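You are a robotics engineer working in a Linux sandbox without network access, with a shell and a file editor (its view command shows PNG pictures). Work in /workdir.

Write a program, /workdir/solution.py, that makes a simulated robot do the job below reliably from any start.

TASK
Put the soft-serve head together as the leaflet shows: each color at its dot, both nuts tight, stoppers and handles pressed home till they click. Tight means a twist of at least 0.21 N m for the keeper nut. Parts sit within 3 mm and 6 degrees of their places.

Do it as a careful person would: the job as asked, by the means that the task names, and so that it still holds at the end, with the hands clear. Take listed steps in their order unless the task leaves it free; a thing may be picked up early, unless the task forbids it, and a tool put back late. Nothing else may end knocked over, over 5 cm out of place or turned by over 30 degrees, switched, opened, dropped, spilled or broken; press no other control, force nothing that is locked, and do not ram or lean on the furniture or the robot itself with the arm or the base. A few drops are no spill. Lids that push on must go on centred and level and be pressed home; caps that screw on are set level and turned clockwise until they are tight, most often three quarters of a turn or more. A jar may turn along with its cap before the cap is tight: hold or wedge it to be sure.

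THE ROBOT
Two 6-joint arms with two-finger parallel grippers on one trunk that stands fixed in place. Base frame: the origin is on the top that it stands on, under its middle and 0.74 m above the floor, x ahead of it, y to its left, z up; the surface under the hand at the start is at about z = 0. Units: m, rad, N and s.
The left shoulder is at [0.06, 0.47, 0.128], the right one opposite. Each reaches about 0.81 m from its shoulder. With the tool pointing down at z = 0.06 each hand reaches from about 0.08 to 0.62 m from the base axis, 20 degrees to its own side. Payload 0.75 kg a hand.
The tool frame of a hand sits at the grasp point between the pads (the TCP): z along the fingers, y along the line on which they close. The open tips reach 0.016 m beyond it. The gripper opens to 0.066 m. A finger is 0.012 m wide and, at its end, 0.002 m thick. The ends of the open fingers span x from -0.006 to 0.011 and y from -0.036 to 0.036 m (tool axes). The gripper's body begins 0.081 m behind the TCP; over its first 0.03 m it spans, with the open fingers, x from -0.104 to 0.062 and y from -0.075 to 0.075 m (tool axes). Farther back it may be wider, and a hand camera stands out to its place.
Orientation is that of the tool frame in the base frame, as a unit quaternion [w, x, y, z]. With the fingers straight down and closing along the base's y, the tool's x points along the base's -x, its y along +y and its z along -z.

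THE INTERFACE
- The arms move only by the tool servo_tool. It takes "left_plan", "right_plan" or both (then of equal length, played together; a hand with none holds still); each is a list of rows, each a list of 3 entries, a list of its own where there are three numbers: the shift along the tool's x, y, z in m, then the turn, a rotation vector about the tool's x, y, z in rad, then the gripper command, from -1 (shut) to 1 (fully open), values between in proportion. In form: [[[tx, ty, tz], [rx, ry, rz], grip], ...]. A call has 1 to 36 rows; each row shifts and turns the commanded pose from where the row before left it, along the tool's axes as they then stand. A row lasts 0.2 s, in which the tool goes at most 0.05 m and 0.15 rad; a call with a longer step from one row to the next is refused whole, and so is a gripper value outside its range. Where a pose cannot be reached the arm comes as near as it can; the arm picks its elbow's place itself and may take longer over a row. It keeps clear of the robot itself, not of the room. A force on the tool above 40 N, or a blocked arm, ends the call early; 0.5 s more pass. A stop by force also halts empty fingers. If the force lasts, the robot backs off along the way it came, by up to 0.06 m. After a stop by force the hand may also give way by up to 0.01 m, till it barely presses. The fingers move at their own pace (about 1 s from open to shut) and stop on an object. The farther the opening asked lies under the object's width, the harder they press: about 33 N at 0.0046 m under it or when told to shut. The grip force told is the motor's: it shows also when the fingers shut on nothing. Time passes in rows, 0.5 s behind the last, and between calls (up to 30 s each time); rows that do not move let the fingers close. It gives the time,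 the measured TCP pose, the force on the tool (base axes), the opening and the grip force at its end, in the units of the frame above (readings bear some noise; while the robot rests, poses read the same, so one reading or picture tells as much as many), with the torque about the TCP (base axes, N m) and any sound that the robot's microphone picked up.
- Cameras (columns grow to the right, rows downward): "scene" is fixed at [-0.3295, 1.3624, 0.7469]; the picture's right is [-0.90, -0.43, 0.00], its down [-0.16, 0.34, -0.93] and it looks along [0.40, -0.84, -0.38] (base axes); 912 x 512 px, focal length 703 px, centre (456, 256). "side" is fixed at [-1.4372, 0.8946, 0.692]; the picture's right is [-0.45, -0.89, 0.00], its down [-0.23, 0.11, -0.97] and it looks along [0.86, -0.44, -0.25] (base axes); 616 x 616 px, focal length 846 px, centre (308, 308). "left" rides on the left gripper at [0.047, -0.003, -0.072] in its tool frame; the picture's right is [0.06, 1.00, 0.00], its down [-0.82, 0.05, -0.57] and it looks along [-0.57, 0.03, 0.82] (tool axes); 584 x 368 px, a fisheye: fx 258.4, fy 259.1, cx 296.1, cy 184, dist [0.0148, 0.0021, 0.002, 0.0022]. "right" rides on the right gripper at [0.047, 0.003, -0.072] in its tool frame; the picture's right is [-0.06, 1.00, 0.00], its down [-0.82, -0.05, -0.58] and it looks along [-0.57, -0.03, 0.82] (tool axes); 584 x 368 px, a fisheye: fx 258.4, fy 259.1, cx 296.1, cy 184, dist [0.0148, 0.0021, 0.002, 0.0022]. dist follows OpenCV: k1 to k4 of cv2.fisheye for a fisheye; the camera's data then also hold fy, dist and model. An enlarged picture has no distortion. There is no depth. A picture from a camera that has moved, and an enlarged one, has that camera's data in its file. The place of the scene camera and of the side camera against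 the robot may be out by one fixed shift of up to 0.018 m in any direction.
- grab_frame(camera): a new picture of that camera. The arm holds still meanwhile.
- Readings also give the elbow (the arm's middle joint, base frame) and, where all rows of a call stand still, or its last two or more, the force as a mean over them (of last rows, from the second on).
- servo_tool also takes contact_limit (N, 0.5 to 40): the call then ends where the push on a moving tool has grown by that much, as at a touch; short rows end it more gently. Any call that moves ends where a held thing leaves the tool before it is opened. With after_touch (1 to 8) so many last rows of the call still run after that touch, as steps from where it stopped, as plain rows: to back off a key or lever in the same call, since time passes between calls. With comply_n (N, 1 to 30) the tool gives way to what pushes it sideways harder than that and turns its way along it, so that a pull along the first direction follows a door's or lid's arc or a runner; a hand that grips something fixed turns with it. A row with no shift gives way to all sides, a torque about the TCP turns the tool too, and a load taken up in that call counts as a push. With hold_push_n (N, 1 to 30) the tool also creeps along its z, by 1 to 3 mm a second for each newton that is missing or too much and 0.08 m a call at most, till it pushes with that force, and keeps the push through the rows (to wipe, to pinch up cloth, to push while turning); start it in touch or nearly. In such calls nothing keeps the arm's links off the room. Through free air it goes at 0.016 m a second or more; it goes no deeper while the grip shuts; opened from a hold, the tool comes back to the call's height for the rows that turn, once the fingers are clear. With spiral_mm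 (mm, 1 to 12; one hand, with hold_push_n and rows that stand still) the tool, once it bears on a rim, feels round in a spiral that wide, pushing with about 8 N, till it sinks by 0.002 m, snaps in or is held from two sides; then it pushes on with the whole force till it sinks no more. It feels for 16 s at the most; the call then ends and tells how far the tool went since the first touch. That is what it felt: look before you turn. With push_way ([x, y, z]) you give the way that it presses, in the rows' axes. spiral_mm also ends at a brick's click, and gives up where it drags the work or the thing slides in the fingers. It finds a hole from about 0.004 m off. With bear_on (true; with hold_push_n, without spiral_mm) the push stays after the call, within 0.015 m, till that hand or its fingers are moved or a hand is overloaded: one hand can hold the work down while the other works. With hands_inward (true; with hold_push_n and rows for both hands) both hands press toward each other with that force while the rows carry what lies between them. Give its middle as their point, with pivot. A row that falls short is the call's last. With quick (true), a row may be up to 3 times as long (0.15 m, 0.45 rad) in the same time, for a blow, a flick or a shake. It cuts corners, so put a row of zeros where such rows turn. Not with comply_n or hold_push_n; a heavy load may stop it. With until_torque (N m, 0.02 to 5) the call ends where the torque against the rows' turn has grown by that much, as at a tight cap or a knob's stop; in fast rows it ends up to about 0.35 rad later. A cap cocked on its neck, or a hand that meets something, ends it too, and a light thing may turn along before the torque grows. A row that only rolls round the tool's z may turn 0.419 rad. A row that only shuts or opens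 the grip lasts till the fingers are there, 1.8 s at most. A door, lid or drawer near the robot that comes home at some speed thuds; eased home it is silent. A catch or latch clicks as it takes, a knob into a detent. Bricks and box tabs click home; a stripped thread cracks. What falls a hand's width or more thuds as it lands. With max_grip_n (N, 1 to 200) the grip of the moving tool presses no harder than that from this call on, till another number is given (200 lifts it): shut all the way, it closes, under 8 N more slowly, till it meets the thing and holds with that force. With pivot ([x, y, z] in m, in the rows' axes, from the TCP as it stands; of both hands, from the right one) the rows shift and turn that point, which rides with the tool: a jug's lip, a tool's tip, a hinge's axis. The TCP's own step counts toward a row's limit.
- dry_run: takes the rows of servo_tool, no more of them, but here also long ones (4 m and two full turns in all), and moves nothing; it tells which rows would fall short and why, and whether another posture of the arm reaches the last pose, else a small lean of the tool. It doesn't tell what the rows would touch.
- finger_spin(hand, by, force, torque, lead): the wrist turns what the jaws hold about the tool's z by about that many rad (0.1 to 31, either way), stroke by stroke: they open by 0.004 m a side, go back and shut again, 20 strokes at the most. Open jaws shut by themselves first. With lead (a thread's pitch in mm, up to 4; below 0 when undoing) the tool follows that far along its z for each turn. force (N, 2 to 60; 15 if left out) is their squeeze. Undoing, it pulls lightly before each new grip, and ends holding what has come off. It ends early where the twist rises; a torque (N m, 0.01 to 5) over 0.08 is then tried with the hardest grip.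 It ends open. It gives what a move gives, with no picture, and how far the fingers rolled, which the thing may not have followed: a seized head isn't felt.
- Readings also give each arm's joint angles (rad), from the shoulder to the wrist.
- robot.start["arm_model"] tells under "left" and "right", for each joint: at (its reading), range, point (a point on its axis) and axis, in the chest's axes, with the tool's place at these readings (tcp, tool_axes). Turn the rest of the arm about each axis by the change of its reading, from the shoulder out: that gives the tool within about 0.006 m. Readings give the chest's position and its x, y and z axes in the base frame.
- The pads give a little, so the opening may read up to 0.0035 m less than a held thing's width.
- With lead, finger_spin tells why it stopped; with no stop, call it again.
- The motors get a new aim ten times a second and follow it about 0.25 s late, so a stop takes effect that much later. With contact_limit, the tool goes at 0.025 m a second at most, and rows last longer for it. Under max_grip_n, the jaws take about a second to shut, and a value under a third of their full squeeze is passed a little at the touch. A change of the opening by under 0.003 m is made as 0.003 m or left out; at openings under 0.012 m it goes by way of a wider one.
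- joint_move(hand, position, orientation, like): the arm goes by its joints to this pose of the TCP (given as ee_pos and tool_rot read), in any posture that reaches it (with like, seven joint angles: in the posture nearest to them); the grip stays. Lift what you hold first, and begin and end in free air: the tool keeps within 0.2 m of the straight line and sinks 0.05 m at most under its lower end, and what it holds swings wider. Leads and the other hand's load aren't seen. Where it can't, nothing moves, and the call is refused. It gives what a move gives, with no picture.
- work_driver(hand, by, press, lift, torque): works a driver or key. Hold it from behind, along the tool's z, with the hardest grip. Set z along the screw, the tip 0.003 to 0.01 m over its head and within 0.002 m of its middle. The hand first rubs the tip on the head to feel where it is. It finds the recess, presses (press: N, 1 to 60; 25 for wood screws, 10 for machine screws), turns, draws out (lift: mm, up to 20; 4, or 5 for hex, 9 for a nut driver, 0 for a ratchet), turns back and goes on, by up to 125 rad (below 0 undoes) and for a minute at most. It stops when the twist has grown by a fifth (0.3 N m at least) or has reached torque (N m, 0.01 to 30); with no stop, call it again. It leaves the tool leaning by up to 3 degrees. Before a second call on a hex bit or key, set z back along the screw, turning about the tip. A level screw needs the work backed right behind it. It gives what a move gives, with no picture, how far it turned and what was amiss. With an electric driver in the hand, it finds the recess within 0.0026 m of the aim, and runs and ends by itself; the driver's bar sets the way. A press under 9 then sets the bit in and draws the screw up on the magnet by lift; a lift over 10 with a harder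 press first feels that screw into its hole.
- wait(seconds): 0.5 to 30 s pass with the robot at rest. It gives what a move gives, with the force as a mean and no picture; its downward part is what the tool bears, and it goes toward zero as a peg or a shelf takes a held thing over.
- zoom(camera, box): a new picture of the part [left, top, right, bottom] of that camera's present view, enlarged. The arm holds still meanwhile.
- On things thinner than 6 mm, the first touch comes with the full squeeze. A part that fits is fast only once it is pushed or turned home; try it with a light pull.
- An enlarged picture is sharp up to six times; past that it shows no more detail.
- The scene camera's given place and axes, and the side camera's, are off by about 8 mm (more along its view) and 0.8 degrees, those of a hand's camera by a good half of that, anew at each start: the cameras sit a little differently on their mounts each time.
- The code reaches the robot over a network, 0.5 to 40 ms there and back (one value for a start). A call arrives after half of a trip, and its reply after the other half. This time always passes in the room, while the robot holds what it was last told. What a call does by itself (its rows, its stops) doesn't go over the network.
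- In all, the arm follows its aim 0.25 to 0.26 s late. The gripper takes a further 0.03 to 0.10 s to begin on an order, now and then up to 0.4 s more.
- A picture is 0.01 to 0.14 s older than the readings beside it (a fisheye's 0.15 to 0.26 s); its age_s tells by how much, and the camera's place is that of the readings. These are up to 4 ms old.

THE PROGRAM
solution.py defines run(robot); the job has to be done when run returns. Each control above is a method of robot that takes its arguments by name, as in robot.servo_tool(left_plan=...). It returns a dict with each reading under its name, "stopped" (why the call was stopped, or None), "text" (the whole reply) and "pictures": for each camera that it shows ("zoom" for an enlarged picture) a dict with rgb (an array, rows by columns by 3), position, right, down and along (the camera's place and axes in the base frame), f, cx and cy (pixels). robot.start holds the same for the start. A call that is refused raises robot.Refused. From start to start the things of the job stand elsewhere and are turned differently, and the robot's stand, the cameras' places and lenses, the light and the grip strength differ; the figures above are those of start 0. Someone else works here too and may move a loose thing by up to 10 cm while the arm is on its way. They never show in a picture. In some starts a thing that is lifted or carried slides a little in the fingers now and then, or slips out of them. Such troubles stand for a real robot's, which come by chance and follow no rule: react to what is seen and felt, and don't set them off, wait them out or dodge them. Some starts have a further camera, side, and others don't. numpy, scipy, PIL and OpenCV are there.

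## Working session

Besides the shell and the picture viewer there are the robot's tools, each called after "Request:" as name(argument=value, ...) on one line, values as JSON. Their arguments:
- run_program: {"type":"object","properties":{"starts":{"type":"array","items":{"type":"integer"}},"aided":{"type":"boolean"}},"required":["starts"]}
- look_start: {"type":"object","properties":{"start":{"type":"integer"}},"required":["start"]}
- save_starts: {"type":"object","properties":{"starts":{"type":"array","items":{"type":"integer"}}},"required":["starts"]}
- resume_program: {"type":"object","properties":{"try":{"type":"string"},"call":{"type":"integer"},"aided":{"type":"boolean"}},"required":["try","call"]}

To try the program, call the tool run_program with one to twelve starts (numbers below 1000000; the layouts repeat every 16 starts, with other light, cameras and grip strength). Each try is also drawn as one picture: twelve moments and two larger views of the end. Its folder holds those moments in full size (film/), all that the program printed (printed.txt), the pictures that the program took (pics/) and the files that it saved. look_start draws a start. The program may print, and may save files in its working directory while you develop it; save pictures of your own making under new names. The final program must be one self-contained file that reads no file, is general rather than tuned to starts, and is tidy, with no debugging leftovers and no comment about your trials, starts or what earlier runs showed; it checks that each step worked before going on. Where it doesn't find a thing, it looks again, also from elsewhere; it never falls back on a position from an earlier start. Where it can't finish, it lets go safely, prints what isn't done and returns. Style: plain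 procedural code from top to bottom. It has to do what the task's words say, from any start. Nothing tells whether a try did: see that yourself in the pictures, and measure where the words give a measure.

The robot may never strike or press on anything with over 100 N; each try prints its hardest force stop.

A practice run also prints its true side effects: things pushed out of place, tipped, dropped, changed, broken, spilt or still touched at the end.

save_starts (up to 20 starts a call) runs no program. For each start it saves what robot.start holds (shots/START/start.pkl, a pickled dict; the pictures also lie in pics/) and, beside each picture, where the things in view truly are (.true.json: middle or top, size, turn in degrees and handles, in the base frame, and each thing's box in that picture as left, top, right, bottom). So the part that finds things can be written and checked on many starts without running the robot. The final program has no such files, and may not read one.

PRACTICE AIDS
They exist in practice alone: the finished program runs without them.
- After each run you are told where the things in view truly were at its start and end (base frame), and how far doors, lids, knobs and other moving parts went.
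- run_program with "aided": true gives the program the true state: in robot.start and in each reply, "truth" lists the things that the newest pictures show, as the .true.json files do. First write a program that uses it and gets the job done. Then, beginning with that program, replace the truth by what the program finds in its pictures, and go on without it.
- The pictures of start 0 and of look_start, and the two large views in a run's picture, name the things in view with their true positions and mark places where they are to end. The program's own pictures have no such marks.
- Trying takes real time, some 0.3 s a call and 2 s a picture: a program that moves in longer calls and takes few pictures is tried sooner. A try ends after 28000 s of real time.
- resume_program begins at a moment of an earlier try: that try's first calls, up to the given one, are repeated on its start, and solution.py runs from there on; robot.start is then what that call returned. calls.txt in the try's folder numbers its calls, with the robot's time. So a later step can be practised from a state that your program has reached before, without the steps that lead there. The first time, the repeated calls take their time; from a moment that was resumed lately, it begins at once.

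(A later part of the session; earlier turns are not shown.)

```bash
cd /workdir && cat src/20_motion.py src/30_camera.py
```

```text
# ---------------------------------------------------------------- moving

def note(reply):
    """Keeps the readings of a reply."""
    for hand, arm in arms.items():
        w, x, y, z = reply[hand + '_tool_rot']
        arm.read = frame(Rotation.from_quat([x, y, z, w]).as_matrix(), reply[hand + '_ee_pos'])
        arm.q = inverse(hand, arm.read)
        arm.width = reply[hand + '_width']
        arm.force = np.array(reply.get(hand + '_mean force', reply[hand + '_contact_force']))
        arm.torque = np.array(reply[hand + '_wrist_torque'])
    world.clicked |= any('snap' in line or 'click' in line for line in reply['text'].splitlines() if line.startswith('heard'))
    return reply


def tool(hand):
    return true_pose(hand, arms[hand].q)


def play(hand, poses, **options):
    """Sends the commanded pose through poses (as the motors read them), one row each; False if a torque limit ended it."""
    arm = arms[hand]
    for first in range(0, len(poses), 36):
        chunk = np.array([arm.command, *poses[first:first + 36]])
        grip = float(np.clip(2 * arm.opening / OPEN - 1, -1, 1))
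        rows = [[step[:3].tolist(), step[3:].tolist(), grip] for step in to_vector(inv(chunk[:-1]) @ chunk[1:])]
        reply = note(world.robot.servo_tool(**{hand + '_plan': rows}, **options))
        arm.command = arm.read if reply['stopped'] else chunk[-1]
        arm.astray |= bool(reply['stopped']) or 'out of reach' in reply['text']
        if reply['stopped'] and 'until_torque' in options and 'torque' in reply['stopped']:
            return False
        if reply['stopped'] or (arm.part is not None and arm.opening == 0 and not still_holds(hand)):
            raise Setback(reply['stopped'] or 'the part has slipped out')
    return True


def still_holds(hand):
    return arms[hand].width > 0.6 * arms[hand].held_width


def straight(start, end, step=0.04):
    shift, spin = end[:3, 3] - start[:3, 3], to_vector(inv(start) @ end)[3:]
    count = int(max(1, np.ceil(norm(shift) / step), np.ceil(norm(spin) / 0.14)))
    part = np.arange(1, count + 1)[:, None] / count
    return list(frame(start[:3, :3] @ turn(part * spin), start[:3, 3] + part * shift))


def joint_rows(hand, route):
    """Tool poses, a row apart, along straight lines in joint space."""
    rows = []
    for a, b in zip(route, route[1:]):
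        fine = forward(hand, np.linspace(a, b, 41))
        steps = to_vector(inv(fine[:-1]) @ fine[1:])
        cost = np.maximum(norm(steps[:, :3], axis=1) / 0.044, norm(steps[:, 3:], axis=1) / 0.135)
        along = np.r_[0, np.cumsum(cost + 1e-9)]
        part = np.interp(np.linspace(0, along[-1], int(along[-1]) + 2)[1:], along, np.linspace(0, 1, 41))
        rows += list(forward(hand, a + part[:, None] * (b - a)))
    return rows


def follow(hand, pose, step=0.03, rest=0):
    """Takes the tool along a straight line to a true pose, allowing for how far it now trails its command."""
    arm = arms[hand]
    end = forward(hand, joints_for(hand, pose) + inverse(hand, arm.command) - arm.q)
    play(hand, straight(arm.command, end, step) + [end] * rest)


def nudge(hand, by, step):
    play(hand, straight(arms[hand].command, shifted(arms[hand].command, by), step))


def rise(hand, height):
    """Lifts the tool straight up, as far as the arm reaches."""
    poses = shifted(tool(hand), np.linspace(height, 0, 12)[:, None] * Z)
    reached = np.flatnonzero(joint_room(joints_for(hand, poses)) > -0.06)
    follow(hand, poses[reached[0] if len(reached) else -1], step=0.012, rest=2)


def roll(hand, by, step, **options):
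    count = int(abs(by) / step) + 1
    return play(hand, arms[hand].command @ frame(about(Z, np.linspace(0, by, count + 1)[1:])), **options)


def set_fingers(hand, opening):
    arms[hand].opening = opening
    play(hand, [arms[hand].command])


def go_by_joints(hand, pose):
    """Takes an arm that is in free air to a pose, elbow up, whatever its posture and its last command are."""
    x, y, z, w = Rotation.from_matrix(pose[:3, :3]).as_quat().tolist()
    like = np.insert(inverse(hand, pose) * [-SIDE[hand], 1, 1, -SIDE[hand], 1, -SIDE[hand]], 2, 0.0)
    note(world.robot.joint_move(hand=hand, position=pose[:3, 3].tolist(), orientation=[w, x, y, z], like=like.tolist()))
    arms[hand].command, arms[hand].astray = pose, False


def swing(hand, route, rest=0):
    """Takes the arm through joint angles."""
    rows = joint_rows(hand, [inverse(hand, arms[hand].command), *route])
    arms[hand].parked = False
    play(hand, rows + rows[-1:] * rest)
    if np.abs(arms[hand].q - route[-1]).max() > 0.2:
        arms[hand].astray = True
        raise Setback('the arm fell short')


def carried_shape(hand):
    arm = arms[hand]
    shape = hand_balls(max(arm.width, arm.opening))
    shape = np.vstack([shape[:160].reshape(16, 5, 2, 4)[:, ::2].reshape(-1, 4), shape[160:]])
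    return shape if arm.part is None else np.vstack([shape, part_balls(arm.part.kind, arm.held)])


def find_route(hand, goal):
    """Joint angles to pass through to a goal, well clear of everything; None if there is no such way."""
    shape, solids = carried_shape(hand), obstacles(hand, arms[hand].part)
    ends = np.array([arms[hand].q, goal])
    ends_at, ends_clear = forward(hand, ends), clearance(hand, ends + arms[hand].errors[:6], shape, solids)

    def is_free(route):
        q = np.vstack([np.linspace(a, b, int(np.abs((b - a) * [60, 60, 45, 25, 25, 15]).max()) + 2) for a, b in zip(route, route[1:])])
        away = norm(forward(hand, q)[:, None, :3, 3] - ends_at[:, :3, 3], axis=2)
        wanted = np.minimum((np.minimum(ends_clear, 0.012) - 0.003 + 0.25 * away).min(1), 0.028)
        return joint_room(q[5:]).min(initial=1) > -0.05 and np.all(clearance(hand, q + arms[hand].errors[:6], shape, solids) > wanted)

    def raised(pose, height, inward):
        at = pose[:3, 3] + (shoulder(hand) - pose[:3, 3]) * [inward, inward, 0]
        return inverse(hand, frame(pose[:3, :3], [at[0], at[1], max(at[2], height)]))

    routes = [ends]
    for height, inward in zip(*grid((0.14, 0.22, 0.28, 0.34), (0, 0.1, 0.25))):
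        first, last = (raised(pose, height, inward) for pose in ends_at)
        routes += [[ends[0], first, goal], [ends[0], last, goal], [ends[0], first, last, goal]]
    for _ in range(60):
        first, last = (raised(pose, rng.uniform(0.1, 0.34), rng.uniform(-0.05, 0.1)) for pose in ends_at)
        routes.append([ends[0], first, (first + last) / 2 + rng.normal(size=6) * 0.3 - [0, 0.2, 0, 0, 0, 0], last, goal])
    return next((route[1:] for route in routes if is_free(route)), None)


def travel(hand, goal, rest=0):
    """Takes an arm to joint angles, with the other one out of the way."""
    if not arms[other_hand(hand)].parked:
        park(other_hand(hand))
    move_freely(hand, goal, rest)


def move_freely(hand, goal, rest=0):
    if arms[hand].astray:
        go_by_joints(hand, forward(hand, np.clip(arms[hand].q, JOINT_LOW, JOINT_HIGH)))
    route = find_route(hand, goal)
    if route is None:
        raise Setback('no free way for the arm')
    swing(hand, route, rest)


def park(hand):
    move_freely(hand, joints_for(hand, parking_pose(hand)))
    arms[hand].parked = True


# ---------------------------------------------------------------- pictures

def camera_mount(hand, errors=None):
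    errors = arms[hand].errors if errors is None else errors
    return arms[hand].mount @ from_vector(errors[9:15])


def camera(hand):
    return tool(hand) @ camera_mount(hand)


def camera_of(view):
    return true_pose(view.hand, view.q) @ camera_mount(view.hand)


def snap(hand, box=WIDE):
    """An undistorted picture of a part of a hand camera's view."""
    picture = world.robot.zoom(camera=hand, box=[float(edge) for edge in box])['pictures']['zoom']
    view = SimpleNamespace(hand=hand, q=arms[hand].q, width=arms[hand].width, rgb=picture['rgb'], f=picture['f'],
                           centre=np.array([picture['cx'], picture['cy']]) - 0.5)
    view.smooth = cv2.GaussianBlur(view.rgb.astype(np.float32), (0, 0), 0.8)
    view.camera = camera_of(view)
    return view


def snap_at(hand, points, margin):
    """An enlarged picture that holds these points and a margin (in m) around them."""
    lens = arms[hand].lens
    local = place(inv(camera(hand)), points)
    off_axis = np.arccos(unit(local)[:, 2:])
    pixels = np.array([lens['cx'], lens['cy']]) + lens['f'] * off_axis * unit(local[:, :2])
    pad = max(margin * lens['f'] / norm(local, axis=1).min(), 30)
    size = np.array(lens['rgb'].shape[1::-1])
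    low, high = np.clip(pixels.min(0) - pad, 0, size - 40), np.clip(pixels.max(0) + pad, 40, size)
    return snap(hand, [*low, *high])


def project(view, points, camera=None):
    camera = view.camera if camera is None else camera
    local = (points - camera[:3, 3]) @ camera[:3, :3]
    return view.centre + view.f * local[..., :2] / np.maximum(local[..., 2:], 1e-3)


def pixels_per_mm(view, point):
    return view.f / (1000 * max((point - view.camera[:3, 3]) @ view.camera[:3, 2], 0.03))


def rays(view, pixels):
    local = (np.asarray(pixels, float) - view.centre) / view.f
    return unit(np.concatenate([local, np.ones_like(local[..., :1])], -1)) @ view.camera[:3, :3].T


def on_level(view, pixels, height):
    way = rays(view, pixels)
    return view.camera[:3, 3] + way * (height - view.camera[2, 3]) / np.minimum(way[..., 2:], -1e-3)


def sample(image, pixels, outside=np.nan):
    """Interpolated values of a float image at a two-dimensional array of pixels."""
    pixels = np.clip(pixels, -9, 9999).astype(np.float32)
    return cv2.remap(image, pixels[..., 0], pixels[..., 1], cv2.INTER_LINEAR, borderValue=(outside,) * 3)


def edge_pixels(view, pose, points, tangents, outward):
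    """Where a thing's edge points show in a picture, and the outward normals there."""
    pixels, ahead, beyond = project(view, place(pose, [points, points + 1e-4 * tangents, points + 1e-4 * outward]))
    normals = unit(ahead - pixels)[:, ::-1] * [1, -1]
    return pixels, normals * np.where(((beyond - pixels) * normals).sum(1, keepdims=True) < 0, -1, 1)


def find_edges(view, pixels, normals, reach, signed):
    """The strongest edge within reach of each pixel along its normal; signed edges go from bright to dark."""
    steps = np.arange(-reach - 1.5, reach + 1.6, 0.5)
    profile = sample(view.smooth, pixels[:, None] + steps[:, None] * normals[:, None])
    change = np.nan_to_num(profile[:, :-4] - profile[:, 4:])
    strength = change.mean(2) if signed else norm(change, axis=2) / np.sqrt(3)
    best, each = strength[:, 1:-1].argmax(1) + 1, np.arange(len(pixels))
    before, peak, after = (strength[each, best + k] for k in (-1, 0, 1))
    offset = steps[2:-2][best] + 0.25 * np.clip((before - after) / (before - 2 * peak + after - 1e-6), -2, 2)
    return pixels + offset[:, None] * normals, (peak > 7) & (peak >= before) & (peak >= after)


def fit_outline(views, outline, pose, spread, reaches, signed=False):
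    """Moves a pose till its outline lies on the pictures' edges. Also gives the share of points that found an edge.

    outline(view, pose) gives points, tangents and outward normals in the thing's own frame, and spread is how far
    each of the six coordinates may be off. Every picture but the last may be out by a fraction of a millimetre.
    """
    slack = [0.5 * pixels_per_mm(view, pose[:3, 3]) for view in views[:-1]] + [1e-3]
    start, pull = pose, 1 / np.square(np.r_[spread, np.repeat(slack, 2)])
    step = np.zeros(len(pull))
    for reach in reaches:
        found, count = [], 0
        for k, view in enumerate(views):
            points, tangents, outward = outline(view, pose)
            pixels, normals = edge_pixels(view, pose, points, tangents, outward)
            keep = np.all((pixels > 2) & (pixels < len(view.rgb) - 3), axis=1)
            if keep.any():
                edges, good = find_edges(view, pixels[keep] + step[6 + 2 * k:8 + 2 * k], normals[keep], reach, signed)
                found.append((k, points[keep][good], edges[good], normals[keep][good]))
                count += keep.sum()

        def misses(step):
            moved = start @ from_vector(step[:6])
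            return np.concatenate([np.zeros(0)] + [
                ((project(views[k], place(moved, points)) + step[6 + 2 * k:8 + 2 * k] - edges) * normals).sum(1)
                for k, points, edges, normals in found])

        for _ in range(4):
            miss = misses(step)
            slope = np.stack([(misses(step + 1e-6 * way) - miss) / 1e-6 for way in np.eye(len(step))], 1)
            weight = 1 / (1 + (miss / (0.2 * reach)) ** 2) / (0.5 * reach) ** 2
            step = step - np.linalg.solve(slope.T * weight @ slope + np.diag(pull), slope.T @ (weight * miss) + pull * step)
        pose = start @ from_vector(step[:6])
    return pose, (np.abs(misses(step)) < 0.4 * reaches[-1]).sum() / max(count, 20)


def circle_outline(centre, radius, count):
    """A level circle whose normals point to its middle."""
    angle = np.arange(count) * 2 * np.pi / count
    radial = np.stack([np.cos(angle), np.sin(angle), 0 * angle], 1)
    return np.stack([centre + radius * radial, np.cross(Z, radial), -radial])


def line_outline(start, end, outward, count):
    points = np.array(start) + np.linspace(0.04, 0.96, count)[:, None] * np.subtract(end, start)
    return np.stack(np.broadcast_arrays(points, unit(np.subtract(end, start)), outward))


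# ---------------------------------------------------------------- the head, and calibration on it

def head_outline(view, pose):
    pieces = [circle_outline([0, y, HEAD_TOP], 0.0144, 30) for y in BORES]
    pieces += [circle_outline([x, y, LEDGE_TOP], 0.0063, 16) for x, y in PORTS]
    for side in (1, -1):
        y = 0.112 * side
        pieces += [line_outline([-0.028, y, HEAD_TOP], [0.028, y, HEAD_TOP], side * Y, 12),
                   line_outline([0.033, y, LEDGE_TOP], [0.066, y, LEDGE_TOP], side * Y, 8)]
    for x, z in ((-0.028, HEAD_TOP), (0.028, HEAD_TOP), (0.066, LEDGE_TOP)):
        pieces.append(line_outline([x, -0.112, z], [x, 0.112, z], np.sign(x) * X, 30))
    return np.concatenate(pieces, 1)


def match_head(view):
    """The head's rough pose, from a template of its white top with the dark bores."""
    cell = 0.002
    x, y = np.meshgrid(np.arange(0.05, 0.68, cell), np.arange(-0.42, 0.42, cell), indexing='ij')
    top = sample(view.smooth.min(2), project(view, np.stack([x, y, 0 * x + HEAD_TOP], -1)), 100.0)
    a, b = np.meshgrid(*[np.arange(-65, 66) * cell] * 2, indexing='ij')
    best = (-1, None)
    for yaw in np.radians(np.arange(-45, 46, 3)):
        u, v = a * np.cos(yaw) + b * np.sin(yaw), b * np.cos(yaw) - a * np.sin(yaw)
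        holes = np.any([np.hypot(u, v - y) < 0.0144 for y in BORES], 0)
        white = (np.abs(u - 0.019) < 0.047) & (np.abs(v) < 0.112) & ~holes
        template = np.zeros(a.shape)
        for region, weight in ((white, 1), (holes, -0.6), ((np.abs(u - 0.025) < 0.053) & (np.abs(v) < 0.124) & ~white & ~holes, -0.4)):
            template[region] = weight / region.sum()
        score = cv2.filter2D(top, -1, template.astype(np.float32))
        at = np.unravel_index(score.argmax(), score.shape)
        if score[at] > best[0]:
            best = (score[at], upright(x[at], y[at], 0, yaw))
    return best[1]


def sight_head(view, guesses):
    """Measures the head's pose in a picture and keeps it for the calibration."""
    spread = [0.03] * 3 + [0.1] * 3
    pose, share = max((fit_outline([view], head_outline, guess, spread, (10, 7, 5, 3, 2, 2), signed=True)
                       for guess in guesses), key=lambda fit: fit[1])
    if share < 0.55:
        return False
    world.sightings.append((view.hand, view.q, inv(view.camera) @ pose))
    return True


def calibrate():
    """Finds the head's pose and both arms' errors that explain all sightings of the head."""
    def unpack(x):
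        return upright(x[0], x[1], 0, x[2]), dict(zip(SIDE, x[3:].reshape(2, -1) * ERROR_SIZE))

    def misses(x):
        head, errors = unpack(x)
        out = [x[3:]]
        for hand in SIDE:
            mine = [sighting for sighting in world.sightings if sighting[0] == hand]
            if mine:
                q, seen = np.array([s[1] for s in mine]), np.array([s[2] for s in mine])
                top = frame(at=HEAD_TOP * Z)
                miss = to_vector(inv(head @ top) @ true_pose(hand, q, errors[hand]) @ camera_mount(hand, errors[hand]) @ seen @ top)
                out.append((miss / [0.0003, 0.0003, 0.0004, 0.003, 0.003, 0.0015]).ravel())
        return np.concatenate(out)

    yaw = np.arctan2(world.head[1, 0], world.head[0, 0])
    start = np.r_[world.head[:2, 3], yaw, np.concatenate([arms[hand].errors / ERROR_SIZE for hand in SIDE])]
    world.head, errors = unpack(least_squares(misses, start, loss='soft_l1', f_scale=2.0, x_scale='jac').x)
    for hand in SIDE:
        arms[hand].errors = errors[hand]


def viewing_poses(target, distance, heading, lean, roll):
    """Tool poses whose camera has the target in the free part of its view."""
    rot = hand_pose(np.zeros(3), heading, lean)[..., :3, :3] @ about(Z, roll)
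    sight = rot @ unit(np.array([-0.15, 0, 1]))
    return frame(rot, target - np.asarray(distance)[..., None] * sight - rot @ [0.047, 0, -0.072])


def heading_to(hand, point):
    away = np.asarray(point)[:2] - shoulder(hand)[:2]
    return np.arctan2(away[1], away[0])


def learn_arm(hand):
    """Looks at the head from very different postures, to learn where the tool and its camera really are."""
    greys = [np.full((1, 3), 128.0)]
    for distance, aside, lean, roll in ((0.33, 0.0, 0.6, 0.0), (0.24, -0.5, 0.45, 1.2), (0.22, 0.0, 0.35, 2.5),
                                        (0.22, 0.7, 0.7, 1.0), (0.20, 0.0, 0.3, -0.2), (0.22, -0.7, 0.7, -1.0),
                                        (0.23, 0.0, 0.4, -2.5), (0.30, 0.4, 0.9, -0.9)):
        target = spot(world.head, [0.015, 0, HEAD_TOP])
        poses = viewing_poses(target, distance, heading_to(hand, target) + aside, lean + np.arange(0, 0.5, 0.05), roll)
        q = joints_for(hand, poses)
        usable = np.flatnonzero((joint_room(q) > 0.05) & (poses[:, 2, 3] > 0.205))
        if len(usable):
            swing(hand, [q[usable[0]]], rest=2)
            view = snap(hand)
            pixels = view.smooth[:300:6, ::6].reshape(-1, 3)
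            greys.append(pixels[(pixels.min(1) > 60) & (pixels.max(1) < 235) & (pixels.min(1) > 0.7 * pixels.max(1))])
            known = sum(sighting[0] == hand for sighting in world.sightings) > 3
            if (known and sight_head(view, [world.head])) or sight_head(view, [match_head(view), world.head]):
                calibrate()
    greys = np.vstack(greys)
    arms[hand].grey = np.median(greys / greys.mean(1, keepdims=True), 0).astype(np.float32)
    return sum(sighting[0] == hand for sighting in world.sightings) >= 4


def begin(robot):
    world.robot, world.sightings, world.head = robot, [], upright(0.34, 0.02)
    world.fixtures, world.parts, world.empty, world.unsearched, world.clicked = {}, [], [], [], False
    for hand in SIDE:
        arms[hand] = SimpleNamespace(errors=np.zeros(len(ERROR_SIZE)), opening=OPEN, lens=robot.start['pictures'][hand],
                                     part=None, held=None, parked=False, astray=False)
    note(robot.start)
    for arm in arms.values():
        axes = np.array([arm.lens[key] for key in ('right', 'down', 'along')]).T
        arm.mount = inv(arm.read) @ frame(Rotation.from_matrix(axes).as_matrix(), arm.lens['position'])
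        arm.command = arm.read
```

```bash
cd /workdir && cat src/40_measuring.py src/45_finding.py
```

```text
# ---------------------------------------------------------------- measuring parts

def blur(image, sigma):
    return cv2.GaussianBlur(image, (0, 0), sigma)


def tint_map(view, tint, scale):
    """How much each pixel looks like a tint; scale is the picture's pixels per millimetre."""
    rgb = view.smooth / (255 * arms[view.hand].grey)
    hue, saturation, value = cv2.split(cv2.cvtColor(rgb, cv2.COLOR_RGB2HSV))
    plain = np.clip(2.5 - saturation / 0.12, 0, 1)
    if tint in COLOURS:
        low, high, least, most = COLOURS[tint]
        hue = (hue + 90) % 360 - 90
        return (np.clip(np.minimum(hue - low, high - hue) / 5 + 0.5, 0, 1) * (value > 0.06)
                * np.clip(np.minimum(saturation - least, most - saturation) / 0.1 + 0.5, 0, 1))
    if tint == 'white':
        return np.clip(1.5 * np.log(rgb.min(2) + 0.1), -1.3, 0) + 1
    if tint in ('black', 'hole'):
        return np.maximum(-np.log(value + 0.02) - 0.6, 0)
    disc = cv2.getStructuringElement(cv2.MORPH_ELLIPSE, (2 * int(1.3 * scale + 1) + 1,) * 2)
    wire = np.minimum(3 * cv2.morphologyEx(np.log(rgb.min(2) + 0.1), cv2.MORPH_TOPHAT, disc), 1) * plain
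    if tint == 'wire':
        return blur(wire, 0.3 * scale) - 0.6 * blur(wire, 2 * scale)
    return np.minimum(4 * blur(wire, 1.5 * scale), 1)


def round_outline(kind, eye):
    """The edges of a round part that show from an eye in its frame: points, tangents, outward normals and bands."""
    z, r = profile_of(kind)
    tints = [corner[2] for corner in PROFILES[kind]]
    along = unit(np.stack([np.diff(r), np.diff(z)], 1))
    far, bearing = np.hypot(eye[0], eye[1]), np.arctan2(eye[1], eye[0])
    pieces = []

    def add(angle, radius, height, tangent, outward, band):
        out = np.stack([np.cos(bearing + angle), np.sin(bearing + angle), 0 * angle], 1)
        radius, lobe = np.reshape(radius, (-1, 1)), 8 * (bearing + angle[:, None])
        wave = 0.037 * (kind == 'nut') * (radius > 0.013)
        tangents = np.cross(Z, out) - 8 * wave * np.sin(lobe) * out if tangent is None else tangent[0] * out + tangent[1] * Z
        pieces.append(np.hstack([radius * (1 + wave * np.cos(lobe)) * out + np.reshape(height, (-1, 1)) * Z, tangents,
                                 outward[0] * out + outward[1] * Z, np.full((len(angle), 1), band)]))

    for k in range(1, len(z) - 1):
        angle = np.linspace(0, 2 * np.pi, int(r[k] * 4000), endpoint=False)
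        below, above = (along[j, 1] * (far * np.cos(angle) - r[k]) - along[j, 0] * (eye[2] - z[k]) > 0 for j in (k - 1, k))
        marked = tints[k] != tints[k - 1] or along[k] @ along[k - 1] < 0.5
        upper = TINT_RANK.index(tints[k]) >= TINT_RANK.index(tints[k - 1])
        add(angle[below & (~above | (marked and not upper))], r[k], z[k], None, along[k - 1], k - 1)
        add(angle[above & (~below | (marked and upper))], r[k], z[k], None, -along[k], k)
        cosine = (r[k] + along[k, 0] * (eye[2] - z[k]) / max(along[k, 1], 1e-6)) / far
        if abs(cosine) < 1 and along[k, 1] > 0.3:
            count = int((z[k + 1] - z[k]) / 0.0022)
            share, side = grid((np.arange(count) + 0.5) / max(count, 1), [-1, 1])
            add(side * np.arccos(cosine), r[k] + share * (r[k + 1] - r[k]), z[k] + share * (z[k + 1] - z[k]), along[k],
                along[k, ::-1] * [1, -1], k)
    edges = np.vstack(pieces)
    path = edges[:, :3] + np.geomspace(0.001, 0.07, 14)[:, None, None] * unit(eye - edges[:, :3])
    hidden = np.hypot(path[..., 0], path[..., 1]) < np.interp(path[..., 2], z, r, 0, 0) - 0.0002
    edges = edges[~hidden.any(0)]
    return edges[:, :3], edges[:, 3:6], edges[:, 6:9], edges[:, 9].astype(int)


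def eye_in(view, pose):
    return spot(inv(pose), view.camera[:3, 3])


def helix():
    """The middle line of a spring's wire."""
    turns = np.linspace(0, 5, 120)
    height = np.interp(turns, [0, 1, 4, 5], [0.0012, 0.00345, 0.02555, 0.0278])
    return np.stack([0.0098 * np.cos(2 * np.pi * turns), 0.0098 * np.sin(2 * np.pi * turns), height], 1)


def edge_directions(image):
    """The direction of edges, doubled so that it doesn't matter which side is the brighter."""
    down, across = np.gradient(image)
    return np.dstack([down ** 2 - across ** 2, 2 * down * across]) / (down ** 2 + across ** 2 + 0.04 ** 2)[..., None]


def edge_map(view, scale, gain):
    """The directions of a picture's edges, spread over about half a millimetre."""
    return blur(edge_directions(gain * scale * blur(np.log(view.smooth.mean(2) + 20), 0.2 * scale)).astype(np.float32), 0.35 * scale)


def running_along(edges, pixels, normals):
    """How well the edges at rows of pixels run across these normals."""
    seen, (across, down) = sample(edges, pixels, 0.0), normals.T
    return (seen[..., 0] * (down ** 2 - across ** 2) + seen[..., 1] * 2 * down * across).mean(1)


def outline_likeness(views, part, near, around=()):
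    """A function that tells how well the tints on either side of a part's outline suit a pose, for many shifts of it."""
    names = [part.colour if corner[2] == 'own' else corner[2] for corner in PROFILES[part.kind]]
    scales = [pixels_per_mm(view, near) for view in views]
    tints = [{name: blur(tint_map(view, name, scale), 0.6 * scale) for name in set(names) - {'metal', ''}}
             for view, scale in zip(views, scales)]
    edges = [edge_map(view, scale, 0.5) for view, scale in zip(views, scales)]

    def likeness(pose, shifts):
        total = np.zeros(len(shifts))
        for view, scale, maps, edge in zip(views, scales, tints, edges):
            points, tangents, outward, bands = round_outline(part.kind, eye_in(view, pose))
            normals = edge_pixels(view, pose, points, tangents, outward)[1]
            pixels = project(view, place(pose, points) + shifts[:, None])
            used = np.isin(np.take(names, bands), list(maps)) & in_sight(view.camera[:3, 3], place(pose, points), around)
            for name in set(np.take(names, bands[used])):
                mine = used & (np.take(names, bands) == name)
                inside, outside = (sample(maps[name], pixels[:, mine] + way * scale * normals[mine]) for way in (-1.3, 1.3))
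                suits = np.nan_to_num(np.clip(inside - outside, -0.2, 0.6) + 0.15 * np.minimum(inside, 1))
                total += suits.sum(1) * (3 if name == 'hole' else 1) / max(used.sum(), 20)
            if part.kind == 'nut' and used.sum() > 20:
                total += running_along(edge, pixels[:, used], normals[used])
        return total / len(views)
    return likeness


def wire_likeness(views, near):
    """The same for a spring, from the bright line and the edges along its wire."""
    scales, line = [pixels_per_mm(view, near) for view in views], helix()
    wires = [tint_map(view, 'wire', scale) for view, scale in zip(views, scales)]
    edges = [edge_map(view, scale, 0.25) for view, scale in zip(views, scales)]

    def likeness(pose, shifts):
        total = 0
        for view, wire, edge in zip(views, wires, edges):
            normals = edge_pixels(view, pose, line, np.gradient(line, axis=0), line)[1]
            pixels = project(view, place(pose, line) + shifts[:, None])
            total += sample(wire, pixels, 0.0).mean(1) + running_along(edge, pixels, normals)
        return total / len(views)
    return likeness


def climb(likeness, kind, pose, reach, swing, rounds=4, tries=10):
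    """Tries random shifts and turns about the part's middle, ever smaller; gives the best likeness and its pose."""
    half = frame(at=length(kind) / 2 * Z)
    best = (-np.inf, pose)
    for size in 0.6 ** np.arange(rounds):
        for rotvec in np.vstack([np.zeros(3), size * rng.normal(size=(tries, 3)) * swing]):
            turned = best[1] @ half @ frame(turn(rotvec)) @ inv(half)
            shifts = np.vstack([np.zeros(3), size * reach * rng.normal(size=(60, 3))])
            scores = likeness(turned, shifts)
            if scores.max() > best[0]:
                best = (scores.max(), shifted(turned, shifts[scores.argmax()]))
    return best


def resting_poses(kind):
    """The ways a round part can rest on a level top, each with its middle over the origin."""
    z, r = profile_of(kind)
    half = length(kind) / 2
    poses = [frame()] + [frame(about(X, np.pi), 2 * half * Z)] * (kind in ('nut', 'stopper', 'handle'))
    tilts = {'nut': (0.5, np.pi / 2), 'handle': (1.52,), 'spring': (0.3, np.pi / 2)}.get(kind, (np.pi / 2,))
    for tilt, yaw in zip(*grid(tilts, np.arange(0, 2 * np.pi, np.pi / 10))):
        rot = about(Z, yaw) @ about(Y, tilt)
        poses.append(frame(rot, -half * rot[:, 2] * [1, 1, 0] - np.min(z * np.cos(tilt) - r * np.sin(tilt)) * Z))
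    return poses


def best_first(found):
    return sorted(found, key=lambda item: -item[0])


def rough_poses(likeness, kind, near):
    """Resting poses near a place on the table or a board, each with its likeness; the first stands upright."""
    found = []
    for pose in resting_poses(kind):
        pose = shifted(pose, [near[0], near[1], 0.003])
        for reach, count, heights in ((0.0175, 8 if found else 18, (-0.003, 0.005)), (0.003, 5, (-0.002, 0, 0.002))):
            shifts = np.stack(grid(*[np.linspace(-reach, reach, count)] * 2, heights), 1)
            scores = likeness(pose, shifts)
            pose = shifted(pose, shifts[scores.argmax()])
        found.append((scores.max(), pose))
    return found


def fit_round(views, kind, pose, spread, reaches, around=()):
    """Fits a round part's outline, turning it about its middle; spread is in m and rad, the reaches in mm."""
    half = length(kind) / 2 * Z

    def outline(view, centred):
        points, tangents, outward, _ = round_outline(kind, eye_in(view, centred) + half)
        seen = in_sight(view.camera[:3, 3], place(centred, points - half), around)
        return points[seen] - half, tangents[seen], outward[seen]

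    scale = np.mean([pixels_per_mm(view, spot(pose, half)) for view in views])
    reaches = [max(1.5, round(2 * reach * scale) / 2) for reach in reaches]
    spins, free = ((0, 0.26, 0.52), 0.3) if kind == 'nut' else ((0,), 1e-4)
    centred, share = max((fit_outline(views, outline, pose @ upright(*half, spin), [spread[0]] * 3 + [spread[1]] * 2 + [free], reaches)
                          for spin in spins), key=lambda fit: fit[1])
    return centred @ frame(at=-half), share


def fit_spring(likeness, poses):
    """Fits the wire to rough poses of a spring, in which its turn about its own axis is unknown."""
    shifts = np.stack(grid(*[np.linspace(-0.0036, 0.0036, 7)] * 2, (-0.0015, 0, 0.0015)), 1)
    found = []
    for pose in poses:
        for spin in np.arange(0, 2 * np.pi, np.pi / 4):
            scores = likeness(pose @ frame(about(Z, spin)), shifts)
            found.append((scores.max(), shifted(pose @ frame(about(Z, spin)), shifts[scores.argmax()])))
    found = [climb(likeness, 'spring', pose, 0.001, [0.07, 0.07, 0.3]) for _, pose in best_first(found)[:8]]
    found += [climb(likeness, 'spring', best_first(found)[0][1] @ frame(about(Z, 2 * np.pi * part), 0.0074 * part * Z), 0.001, [0.07, 0.07, 0.3])
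              for part in (-1, -0.5, -0.25, 0.25, 0.5, 1)]
    return climb(likeness, 'spring', best_first(found)[0][1], 0.0005, [0.03, 0.03, 0.2])


def measure_round(views, part, near):
    """The likeness and pose of a round part that rests near a place."""
    likeness = outline_likeness(views, part, near)
    standing, *others = rough_poses(likeness, part.kind, near)
    poses = [pose for _, pose in [standing] + best_first(others)]
    if part.kind == 'spring':
        return fit_spring(wire_likeness(views, near), poses[:24])
    around = [solid for solid in fixed_solids() if gap(solid, near) < 0.08]
    found = []
    for pose, swing in zip(poses, [0] + [0.15] * (8 if part.kind == 'nut' else 3)):
        pose = climb(likeness, part.kind, pose, 0.002, [swing, swing, 0], rounds=5)[1]
        pose, share = fit_round(views, part.kind, pose, (0.004, 0.15), (2, 1.5, 1, 0.6, 0.5), around)
        found.append((likeness(pose, np.zeros((1, 3)))[0] + 0.4 * share + 0.03 * (pose[2, 2] > 0.997), pose))
    return best_first(found)[0]


def bar_outline(view, pose):
    """The top face of the bar, with its five holes."""
    pieces = [circle_outline([0, y, 0.008], 0.0072, 20) for y in BORES] + [circle_outline([0, y, 0.008], 0.0049, 14) for y in STUDS]
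    for side in (1, -1):
        pieces += [line_outline([0.015 * side, -0.112, 0.008], [0.015 * side, 0.112, 0.008], side * X, 36),
                   line_outline([-0.011, 0.112 * side, 0.008], [0.011, 0.112 * side, 0.008], side * Y, 6)]
    return np.concatenate(pieces, 1)


def fit_bar(views, pose, spread, reaches):
    scale = np.mean([pixels_per_mm(view, pose[:3, 3]) for view in views])
    return fit_outline(views, bar_outline, pose, spread, [max(1.5, round(2 * reach * scale) / 2) for reach in reaches])


def bar_likeness(view, near):
    """How well the edges in a picture run along the bar's outline, for many shifts of a pose."""
    scale = pixels_per_mm(view, near)
    edges = edge_directions(scale * blur(np.log(view.smooth.mean(2) + 20), 0.5 * scale)).astype(np.float32)

    def likeness(pose, shifts):
        points, tangents, outward = bar_outline(view, pose)
        return running_along(edges, project(view, place(pose, points) + shifts[:, None]), edge_pixels(view, pose, points, tangents, outward)[1])
    return likeness


def valve_likeness(view, part, near):
    """The likeness of a valve's outline and of the two red rings, which show even in front of the white head."""
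    outline, scale = outline_likeness([view], part, near), pixels_per_mm(view, near)
    redness = (view.smooth[..., 0] - view.smooth[..., 1]) / (view.smooth.sum(2) + 30)
    lines = blur(np.clip(40 * (redness - blur(redness, scale)), 0, 1) * (view.smooth[..., 2] > 60), 0.3 * scale)

    def likeness(pose, shifts):
        eye = eye_in(view, pose)
        angle, height = grid(np.arctan2(eye[1], eye[0]) + np.linspace(-1, 1, 11), VALVE_RINGS)
        rings = place(pose, np.stack([0.014 * np.cos(angle), 0.014 * np.sin(angle), height], 1))
        return outline(pose, shifts) + 0.3 * sample(lines, project(view, rings + shifts[:, None]), 0.0).mean(1)
    return likeness


def slipped_poses(likeness, kind, pose, hand_axes):
    """Poses to which a part may have slid and swung between the pads, the likeliest first."""
    steps, hold = np.arange(-11, 12) * 0.0015, GRASP_HEIGHT[kind] * Z
    shifts = np.stack(grid(steps, [0], steps), 1) @ hand_axes.T
    found = []
    for angle in np.arange(-10, 11) * (0.035 if kind in ('valve', 'bar') else 0.06):
        rot = about(hand_axes[:, 1], angle) @ pose[:3, :3]
        swung = frame(rot, spot(pose, hold) - rot @ hold)
        scores = likeness(swung, shifts) - 2 * norm(shifts, axis=1) - 0.1 * abs(angle)
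        found.append((scores.max(), shifted(swung, shifts[scores.argmax()])))
    return [pose for _, pose in best_first(found)]


def measure_held(view, part, pose):
    """The likeness and pose of a part in the fingers, which keeps its last known pose unless another suits better."""
    near, still = spot(pose, length(part.kind) / 2 * Z), np.zeros((1, 3))
    if part.kind == 'bar':
        likeness = bar_likeness(view, near)
    elif part.kind == 'valve':
        likeness = valve_likeness(view, part, near)
    else:
        likeness = wire_likeness([view], near) if part.kind == 'spring' else outline_likeness([view], part, near)
    found = []
    for start in [pose] + slipped_poses(likeness, part.kind, pose, true_pose(view.hand, view.q)[:3, :3])[:3]:
        if part.kind == 'bar':
            fitted, share = fit_bar([view], start, [0.001, 0.002, 0.002, 0.04, 0.03, 0.02], (2, 1.2, 0.8, 0.5, 0.4))
        elif part.kind == 'spring':
            fitted, share = climb(likeness, 'spring', start, 0.0005, [0.02, 0.02, 0.15], rounds=3)[1], 0
        else:
            fitted, share = fit_round([view], part.kind, start, (0.004, 0.1) if found else (0.001, 0.03), (1.2, 1) * bool(found) + (0.8, 0.5, 0.3, 0.2, 0.2))
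        found.append((likeness(fitted, still)[0] + 0.4 * share + (0 if found else 0.03), fitted))
    if part.kind == 'spring':
        found[0] = (found[0][0] + 0.08, pose)
    DEV.found = found
    return best_first(found)[0]


# ---------------------------------------------------------------- finding things on the table

def open_pixels(view, solids):
    """Ones where a picture shows neither the fingers nor any of these solids."""
    clouds = [place(true_pose(view.hand, view.q), finger) for finger in finger_points(view.width - 0.006)]
    mask = np.ones(view.rgb.shape[:2], np.float32)
    for cloud in clouds + [skin(solid) for solid in solids + arm_solids(view.hand, view.q)[:1]]:
        cloud = cloud[(cloud - view.camera[:3, 3]) @ view.camera[:3, 2] > 0.02]
        if len(cloud) > 2:
            cv2.fillConvexPoly(mask, cv2.convexHull(project(view, cloud).astype(np.int32)), 0)
    return cv2.erode(mask, np.ones((3, 3)))


def flatten(view, image, height):
    """A picture laid out on the table's cells at a height."""
    corner = np.array([TABLE_X[0, 0], TABLE_Y[0, 0], height]) - view.camera[:3, 3]
    lens = np.array([[view.f, 0, view.centre[0]], [0, view.f, view.centre[1]], [0, 0, 1]])
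    to_pixels = lens @ view.camera[:3, :3].T @ np.stack([CELL * Y, CELL * X, corner], 1)
    return cv2.warpPerspective(image, to_pixels, TABLE_X.shape[::-1], flags=cv2.INTER_LINEAR | cv2.WARP_INVERSE_MAP)


def table_map(views, tint, height, solids):
    """A tint, or the edges, for each cell of the table at a height: the mean of the pictures, and how well it was seen."""
    total, weights = 0, 0.03
    for view in views:
        coarse = np.dstack(np.meshgrid(*[np.linspace(0, len(view.rgb), 30)] * 2))
        steepness = cv2.resize(np.maximum(-rays(view, coarse)[..., 2], 0).astype(np.float32) ** 4, view.rgb.shape[1::-1])
        weight = flatten(view, steepness * open_pixels(view, solids), height)[..., None]
        if tint == 'edges':
            layers = edge_directions(np.log(flatten(view, view.smooth, height).mean(2) + 20))
        else:
            layers = flatten(view, tint_map(view, tint, 0.8), height)[..., None]
        total, weights = total + weight * layers, weights + weight
    return total / weights, weights


def match(layers, template, size, widest_yaw, allowed=True):
    """The score and level pose at which template(u, v, yaw) suits a table map best."""
    a, b = np.meshgrid(*[np.arange(-int(size / CELL), int(size / CELL) + 1) * CELL] * 2, indexing='ij')

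    def best_at(yaw):
        kernels = np.atleast_3d(template(a * np.cos(yaw) + b * np.sin(yaw), b * np.cos(yaw) - a * np.sin(yaw), yaw))
        score = sum(cv2.filter2D(layers[..., k], -1, kernels[..., k].astype(np.float32), borderType=cv2.BORDER_CONSTANT)
                    for k in range(layers.shape[2])) * allowed
        at = np.unravel_index(score.argmax(), score.shape)
        return score[at], yaw, upright(TABLE_X[at], TABLE_Y[at], 0, yaw)

    rough = best_first(map(best_at, np.arange(-widest_yaw, widest_yaw, 0.06)))[0][1]
    return best_first(map(best_at, rough + np.arange(-2, 3) * 0.015))[0][::2]


def contrast(inside, around):
    return inside / inside.sum() - (around & ~inside) / (around & ~inside).sum()


def find_fixtures(views):
    """Finds the leaflet, by its lower edge, and the two boards."""
    solids = head_solids() + robot_solids()
    white, weights = table_map(views, 'white', 0.0, solids)
    white = np.clip(white - np.median(white[weights > 0.3]), -0.1, 1) * (weights > 0.06)
    score, pose = match(white, lambda u, v, yaw: contrast((np.abs(u - 0.01) < 0.01) & (np.abs(v) < 0.21), (np.abs(u) < 0.02) & (np.abs(v) < 0.245)),
                        0.25, 0.5, TABLE_X > world.head[0, 3] + 0.08)
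    if score > 0.08:
        world.fixtures['leaflet'] = leaflet_solids(pose)
    world.dbg = [(score, pose)]
    green = table_map(views, 'green', BOARD_TOP, solids)[0]
    for hand, (half, _) in BOARDS.items():
        score, pose = match(green, lambda u, v, yaw: contrast((np.abs(u) < 0.085) & (np.abs(v) < half), (np.abs(u) < 0.1) & (np.abs(v) < half + 0.015)),
                            0.155, 0.8, SIDE[hand] * (TABLE_Y - world.head[1, 3]) > 0)
        if score > 0.4:
            world.fixtures[hand] = board_solids(hand, pose)
        world.dbg.append((score, pose))


def bar_template(u, v, yaw):
    """Edge directions along the bar's sides and round its holes."""
    sides = np.exp(-((np.abs(u) - 0.015) / CELL) ** 2) * (np.abs(v) < 0.11) - np.exp(-((np.abs(v) - 0.112) / CELL) ** 2) * (np.abs(u) < 0.012)
    holes = sum(np.exp(-((np.hypot(u, v - y) - r) / CELL) ** 2 + 2j * np.arctan2(v - y, u))
                for y, r in zip(BORES + STUDS, (0.0072,) * 3 + (0.0049,) * 2))
    doubled = (sides / np.abs(sides).sum() + 2 * holes / np.abs(holes).sum()) * np.exp(2j * yaw) / 3
    return np.dstack([doubled.real, doubled.imag])


def bar_candidates(views):
    """Poses of the bar on its rest, on a board and on the table, the likeliest first."""
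    solids = head_solids() + robot_solids() + world.fixtures.get('leaflet', [])
    found = []
    for height in (BAR_REST, 0.0):
        score, pose = match(table_map(views, 'edges', height + 0.008, solids)[0], bar_template, 0.12, np.pi / 2)
        found.append((score, shifted(pose, height * Z)))
    world.dbg += [f[0] for f in found]
    return [pose for _, pose in best_first(found)]


def candidates(views, part, count):
    """Places on the table that look like a round part, the likeliest first."""
    solids = head_solids() + robot_solids() + world.fixtures.get('leaflet', []) + loose_solids(part)
    size = {'valve': 0.008, 'handle': 0.01, 'spring': 0.007}.get(part.kind, 0.006)
    heights = {'valve': (0.068, 0.014), 'handle': (0.018, 0.06)}.get(part.kind, (0.016,))
    found = []
    for height in heights:
        heat = table_map(views, part.colour, height, solids)[0][..., 0]
        if part.kind == 'nut':
            heat = cv2.morphologyEx(np.minimum(heat, 1), cv2.MORPH_OPEN, np.ones((7, 7)))
        heat = blur(heat, 0.8 * size / CELL)
        ring = [np.roll(heat, np.round(4 * size / CELL * np.array([np.cos(a), np.sin(a)])).astype(int), (0, 1)) for a in np.arange(12) * np.pi / 6]
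        heat = (heat - np.sort(ring, 0)[-5:].mean(0)) * np.where((TABLE_X < 0.6) & (np.abs(TABLE_Y) < 0.59), 1, 0.3)
        for _ in range(count):
            at = np.unravel_index(heat.argmax(), heat.shape)
            found.append((heat[at] * (1 if height == heights[0] else 0.6), np.array([TABLE_X[at], TABLE_Y[at], height])))
            heat[np.hypot(TABLE_X - TABLE_X[at], TABLE_Y - TABLE_Y[at]) < 3.5 * size] = 0
    world.dbg += [round(float(f[0]), 2) for f in best_first(found)]
    return [near for score, near in best_first(found)[:count] if score > 0.03]
```

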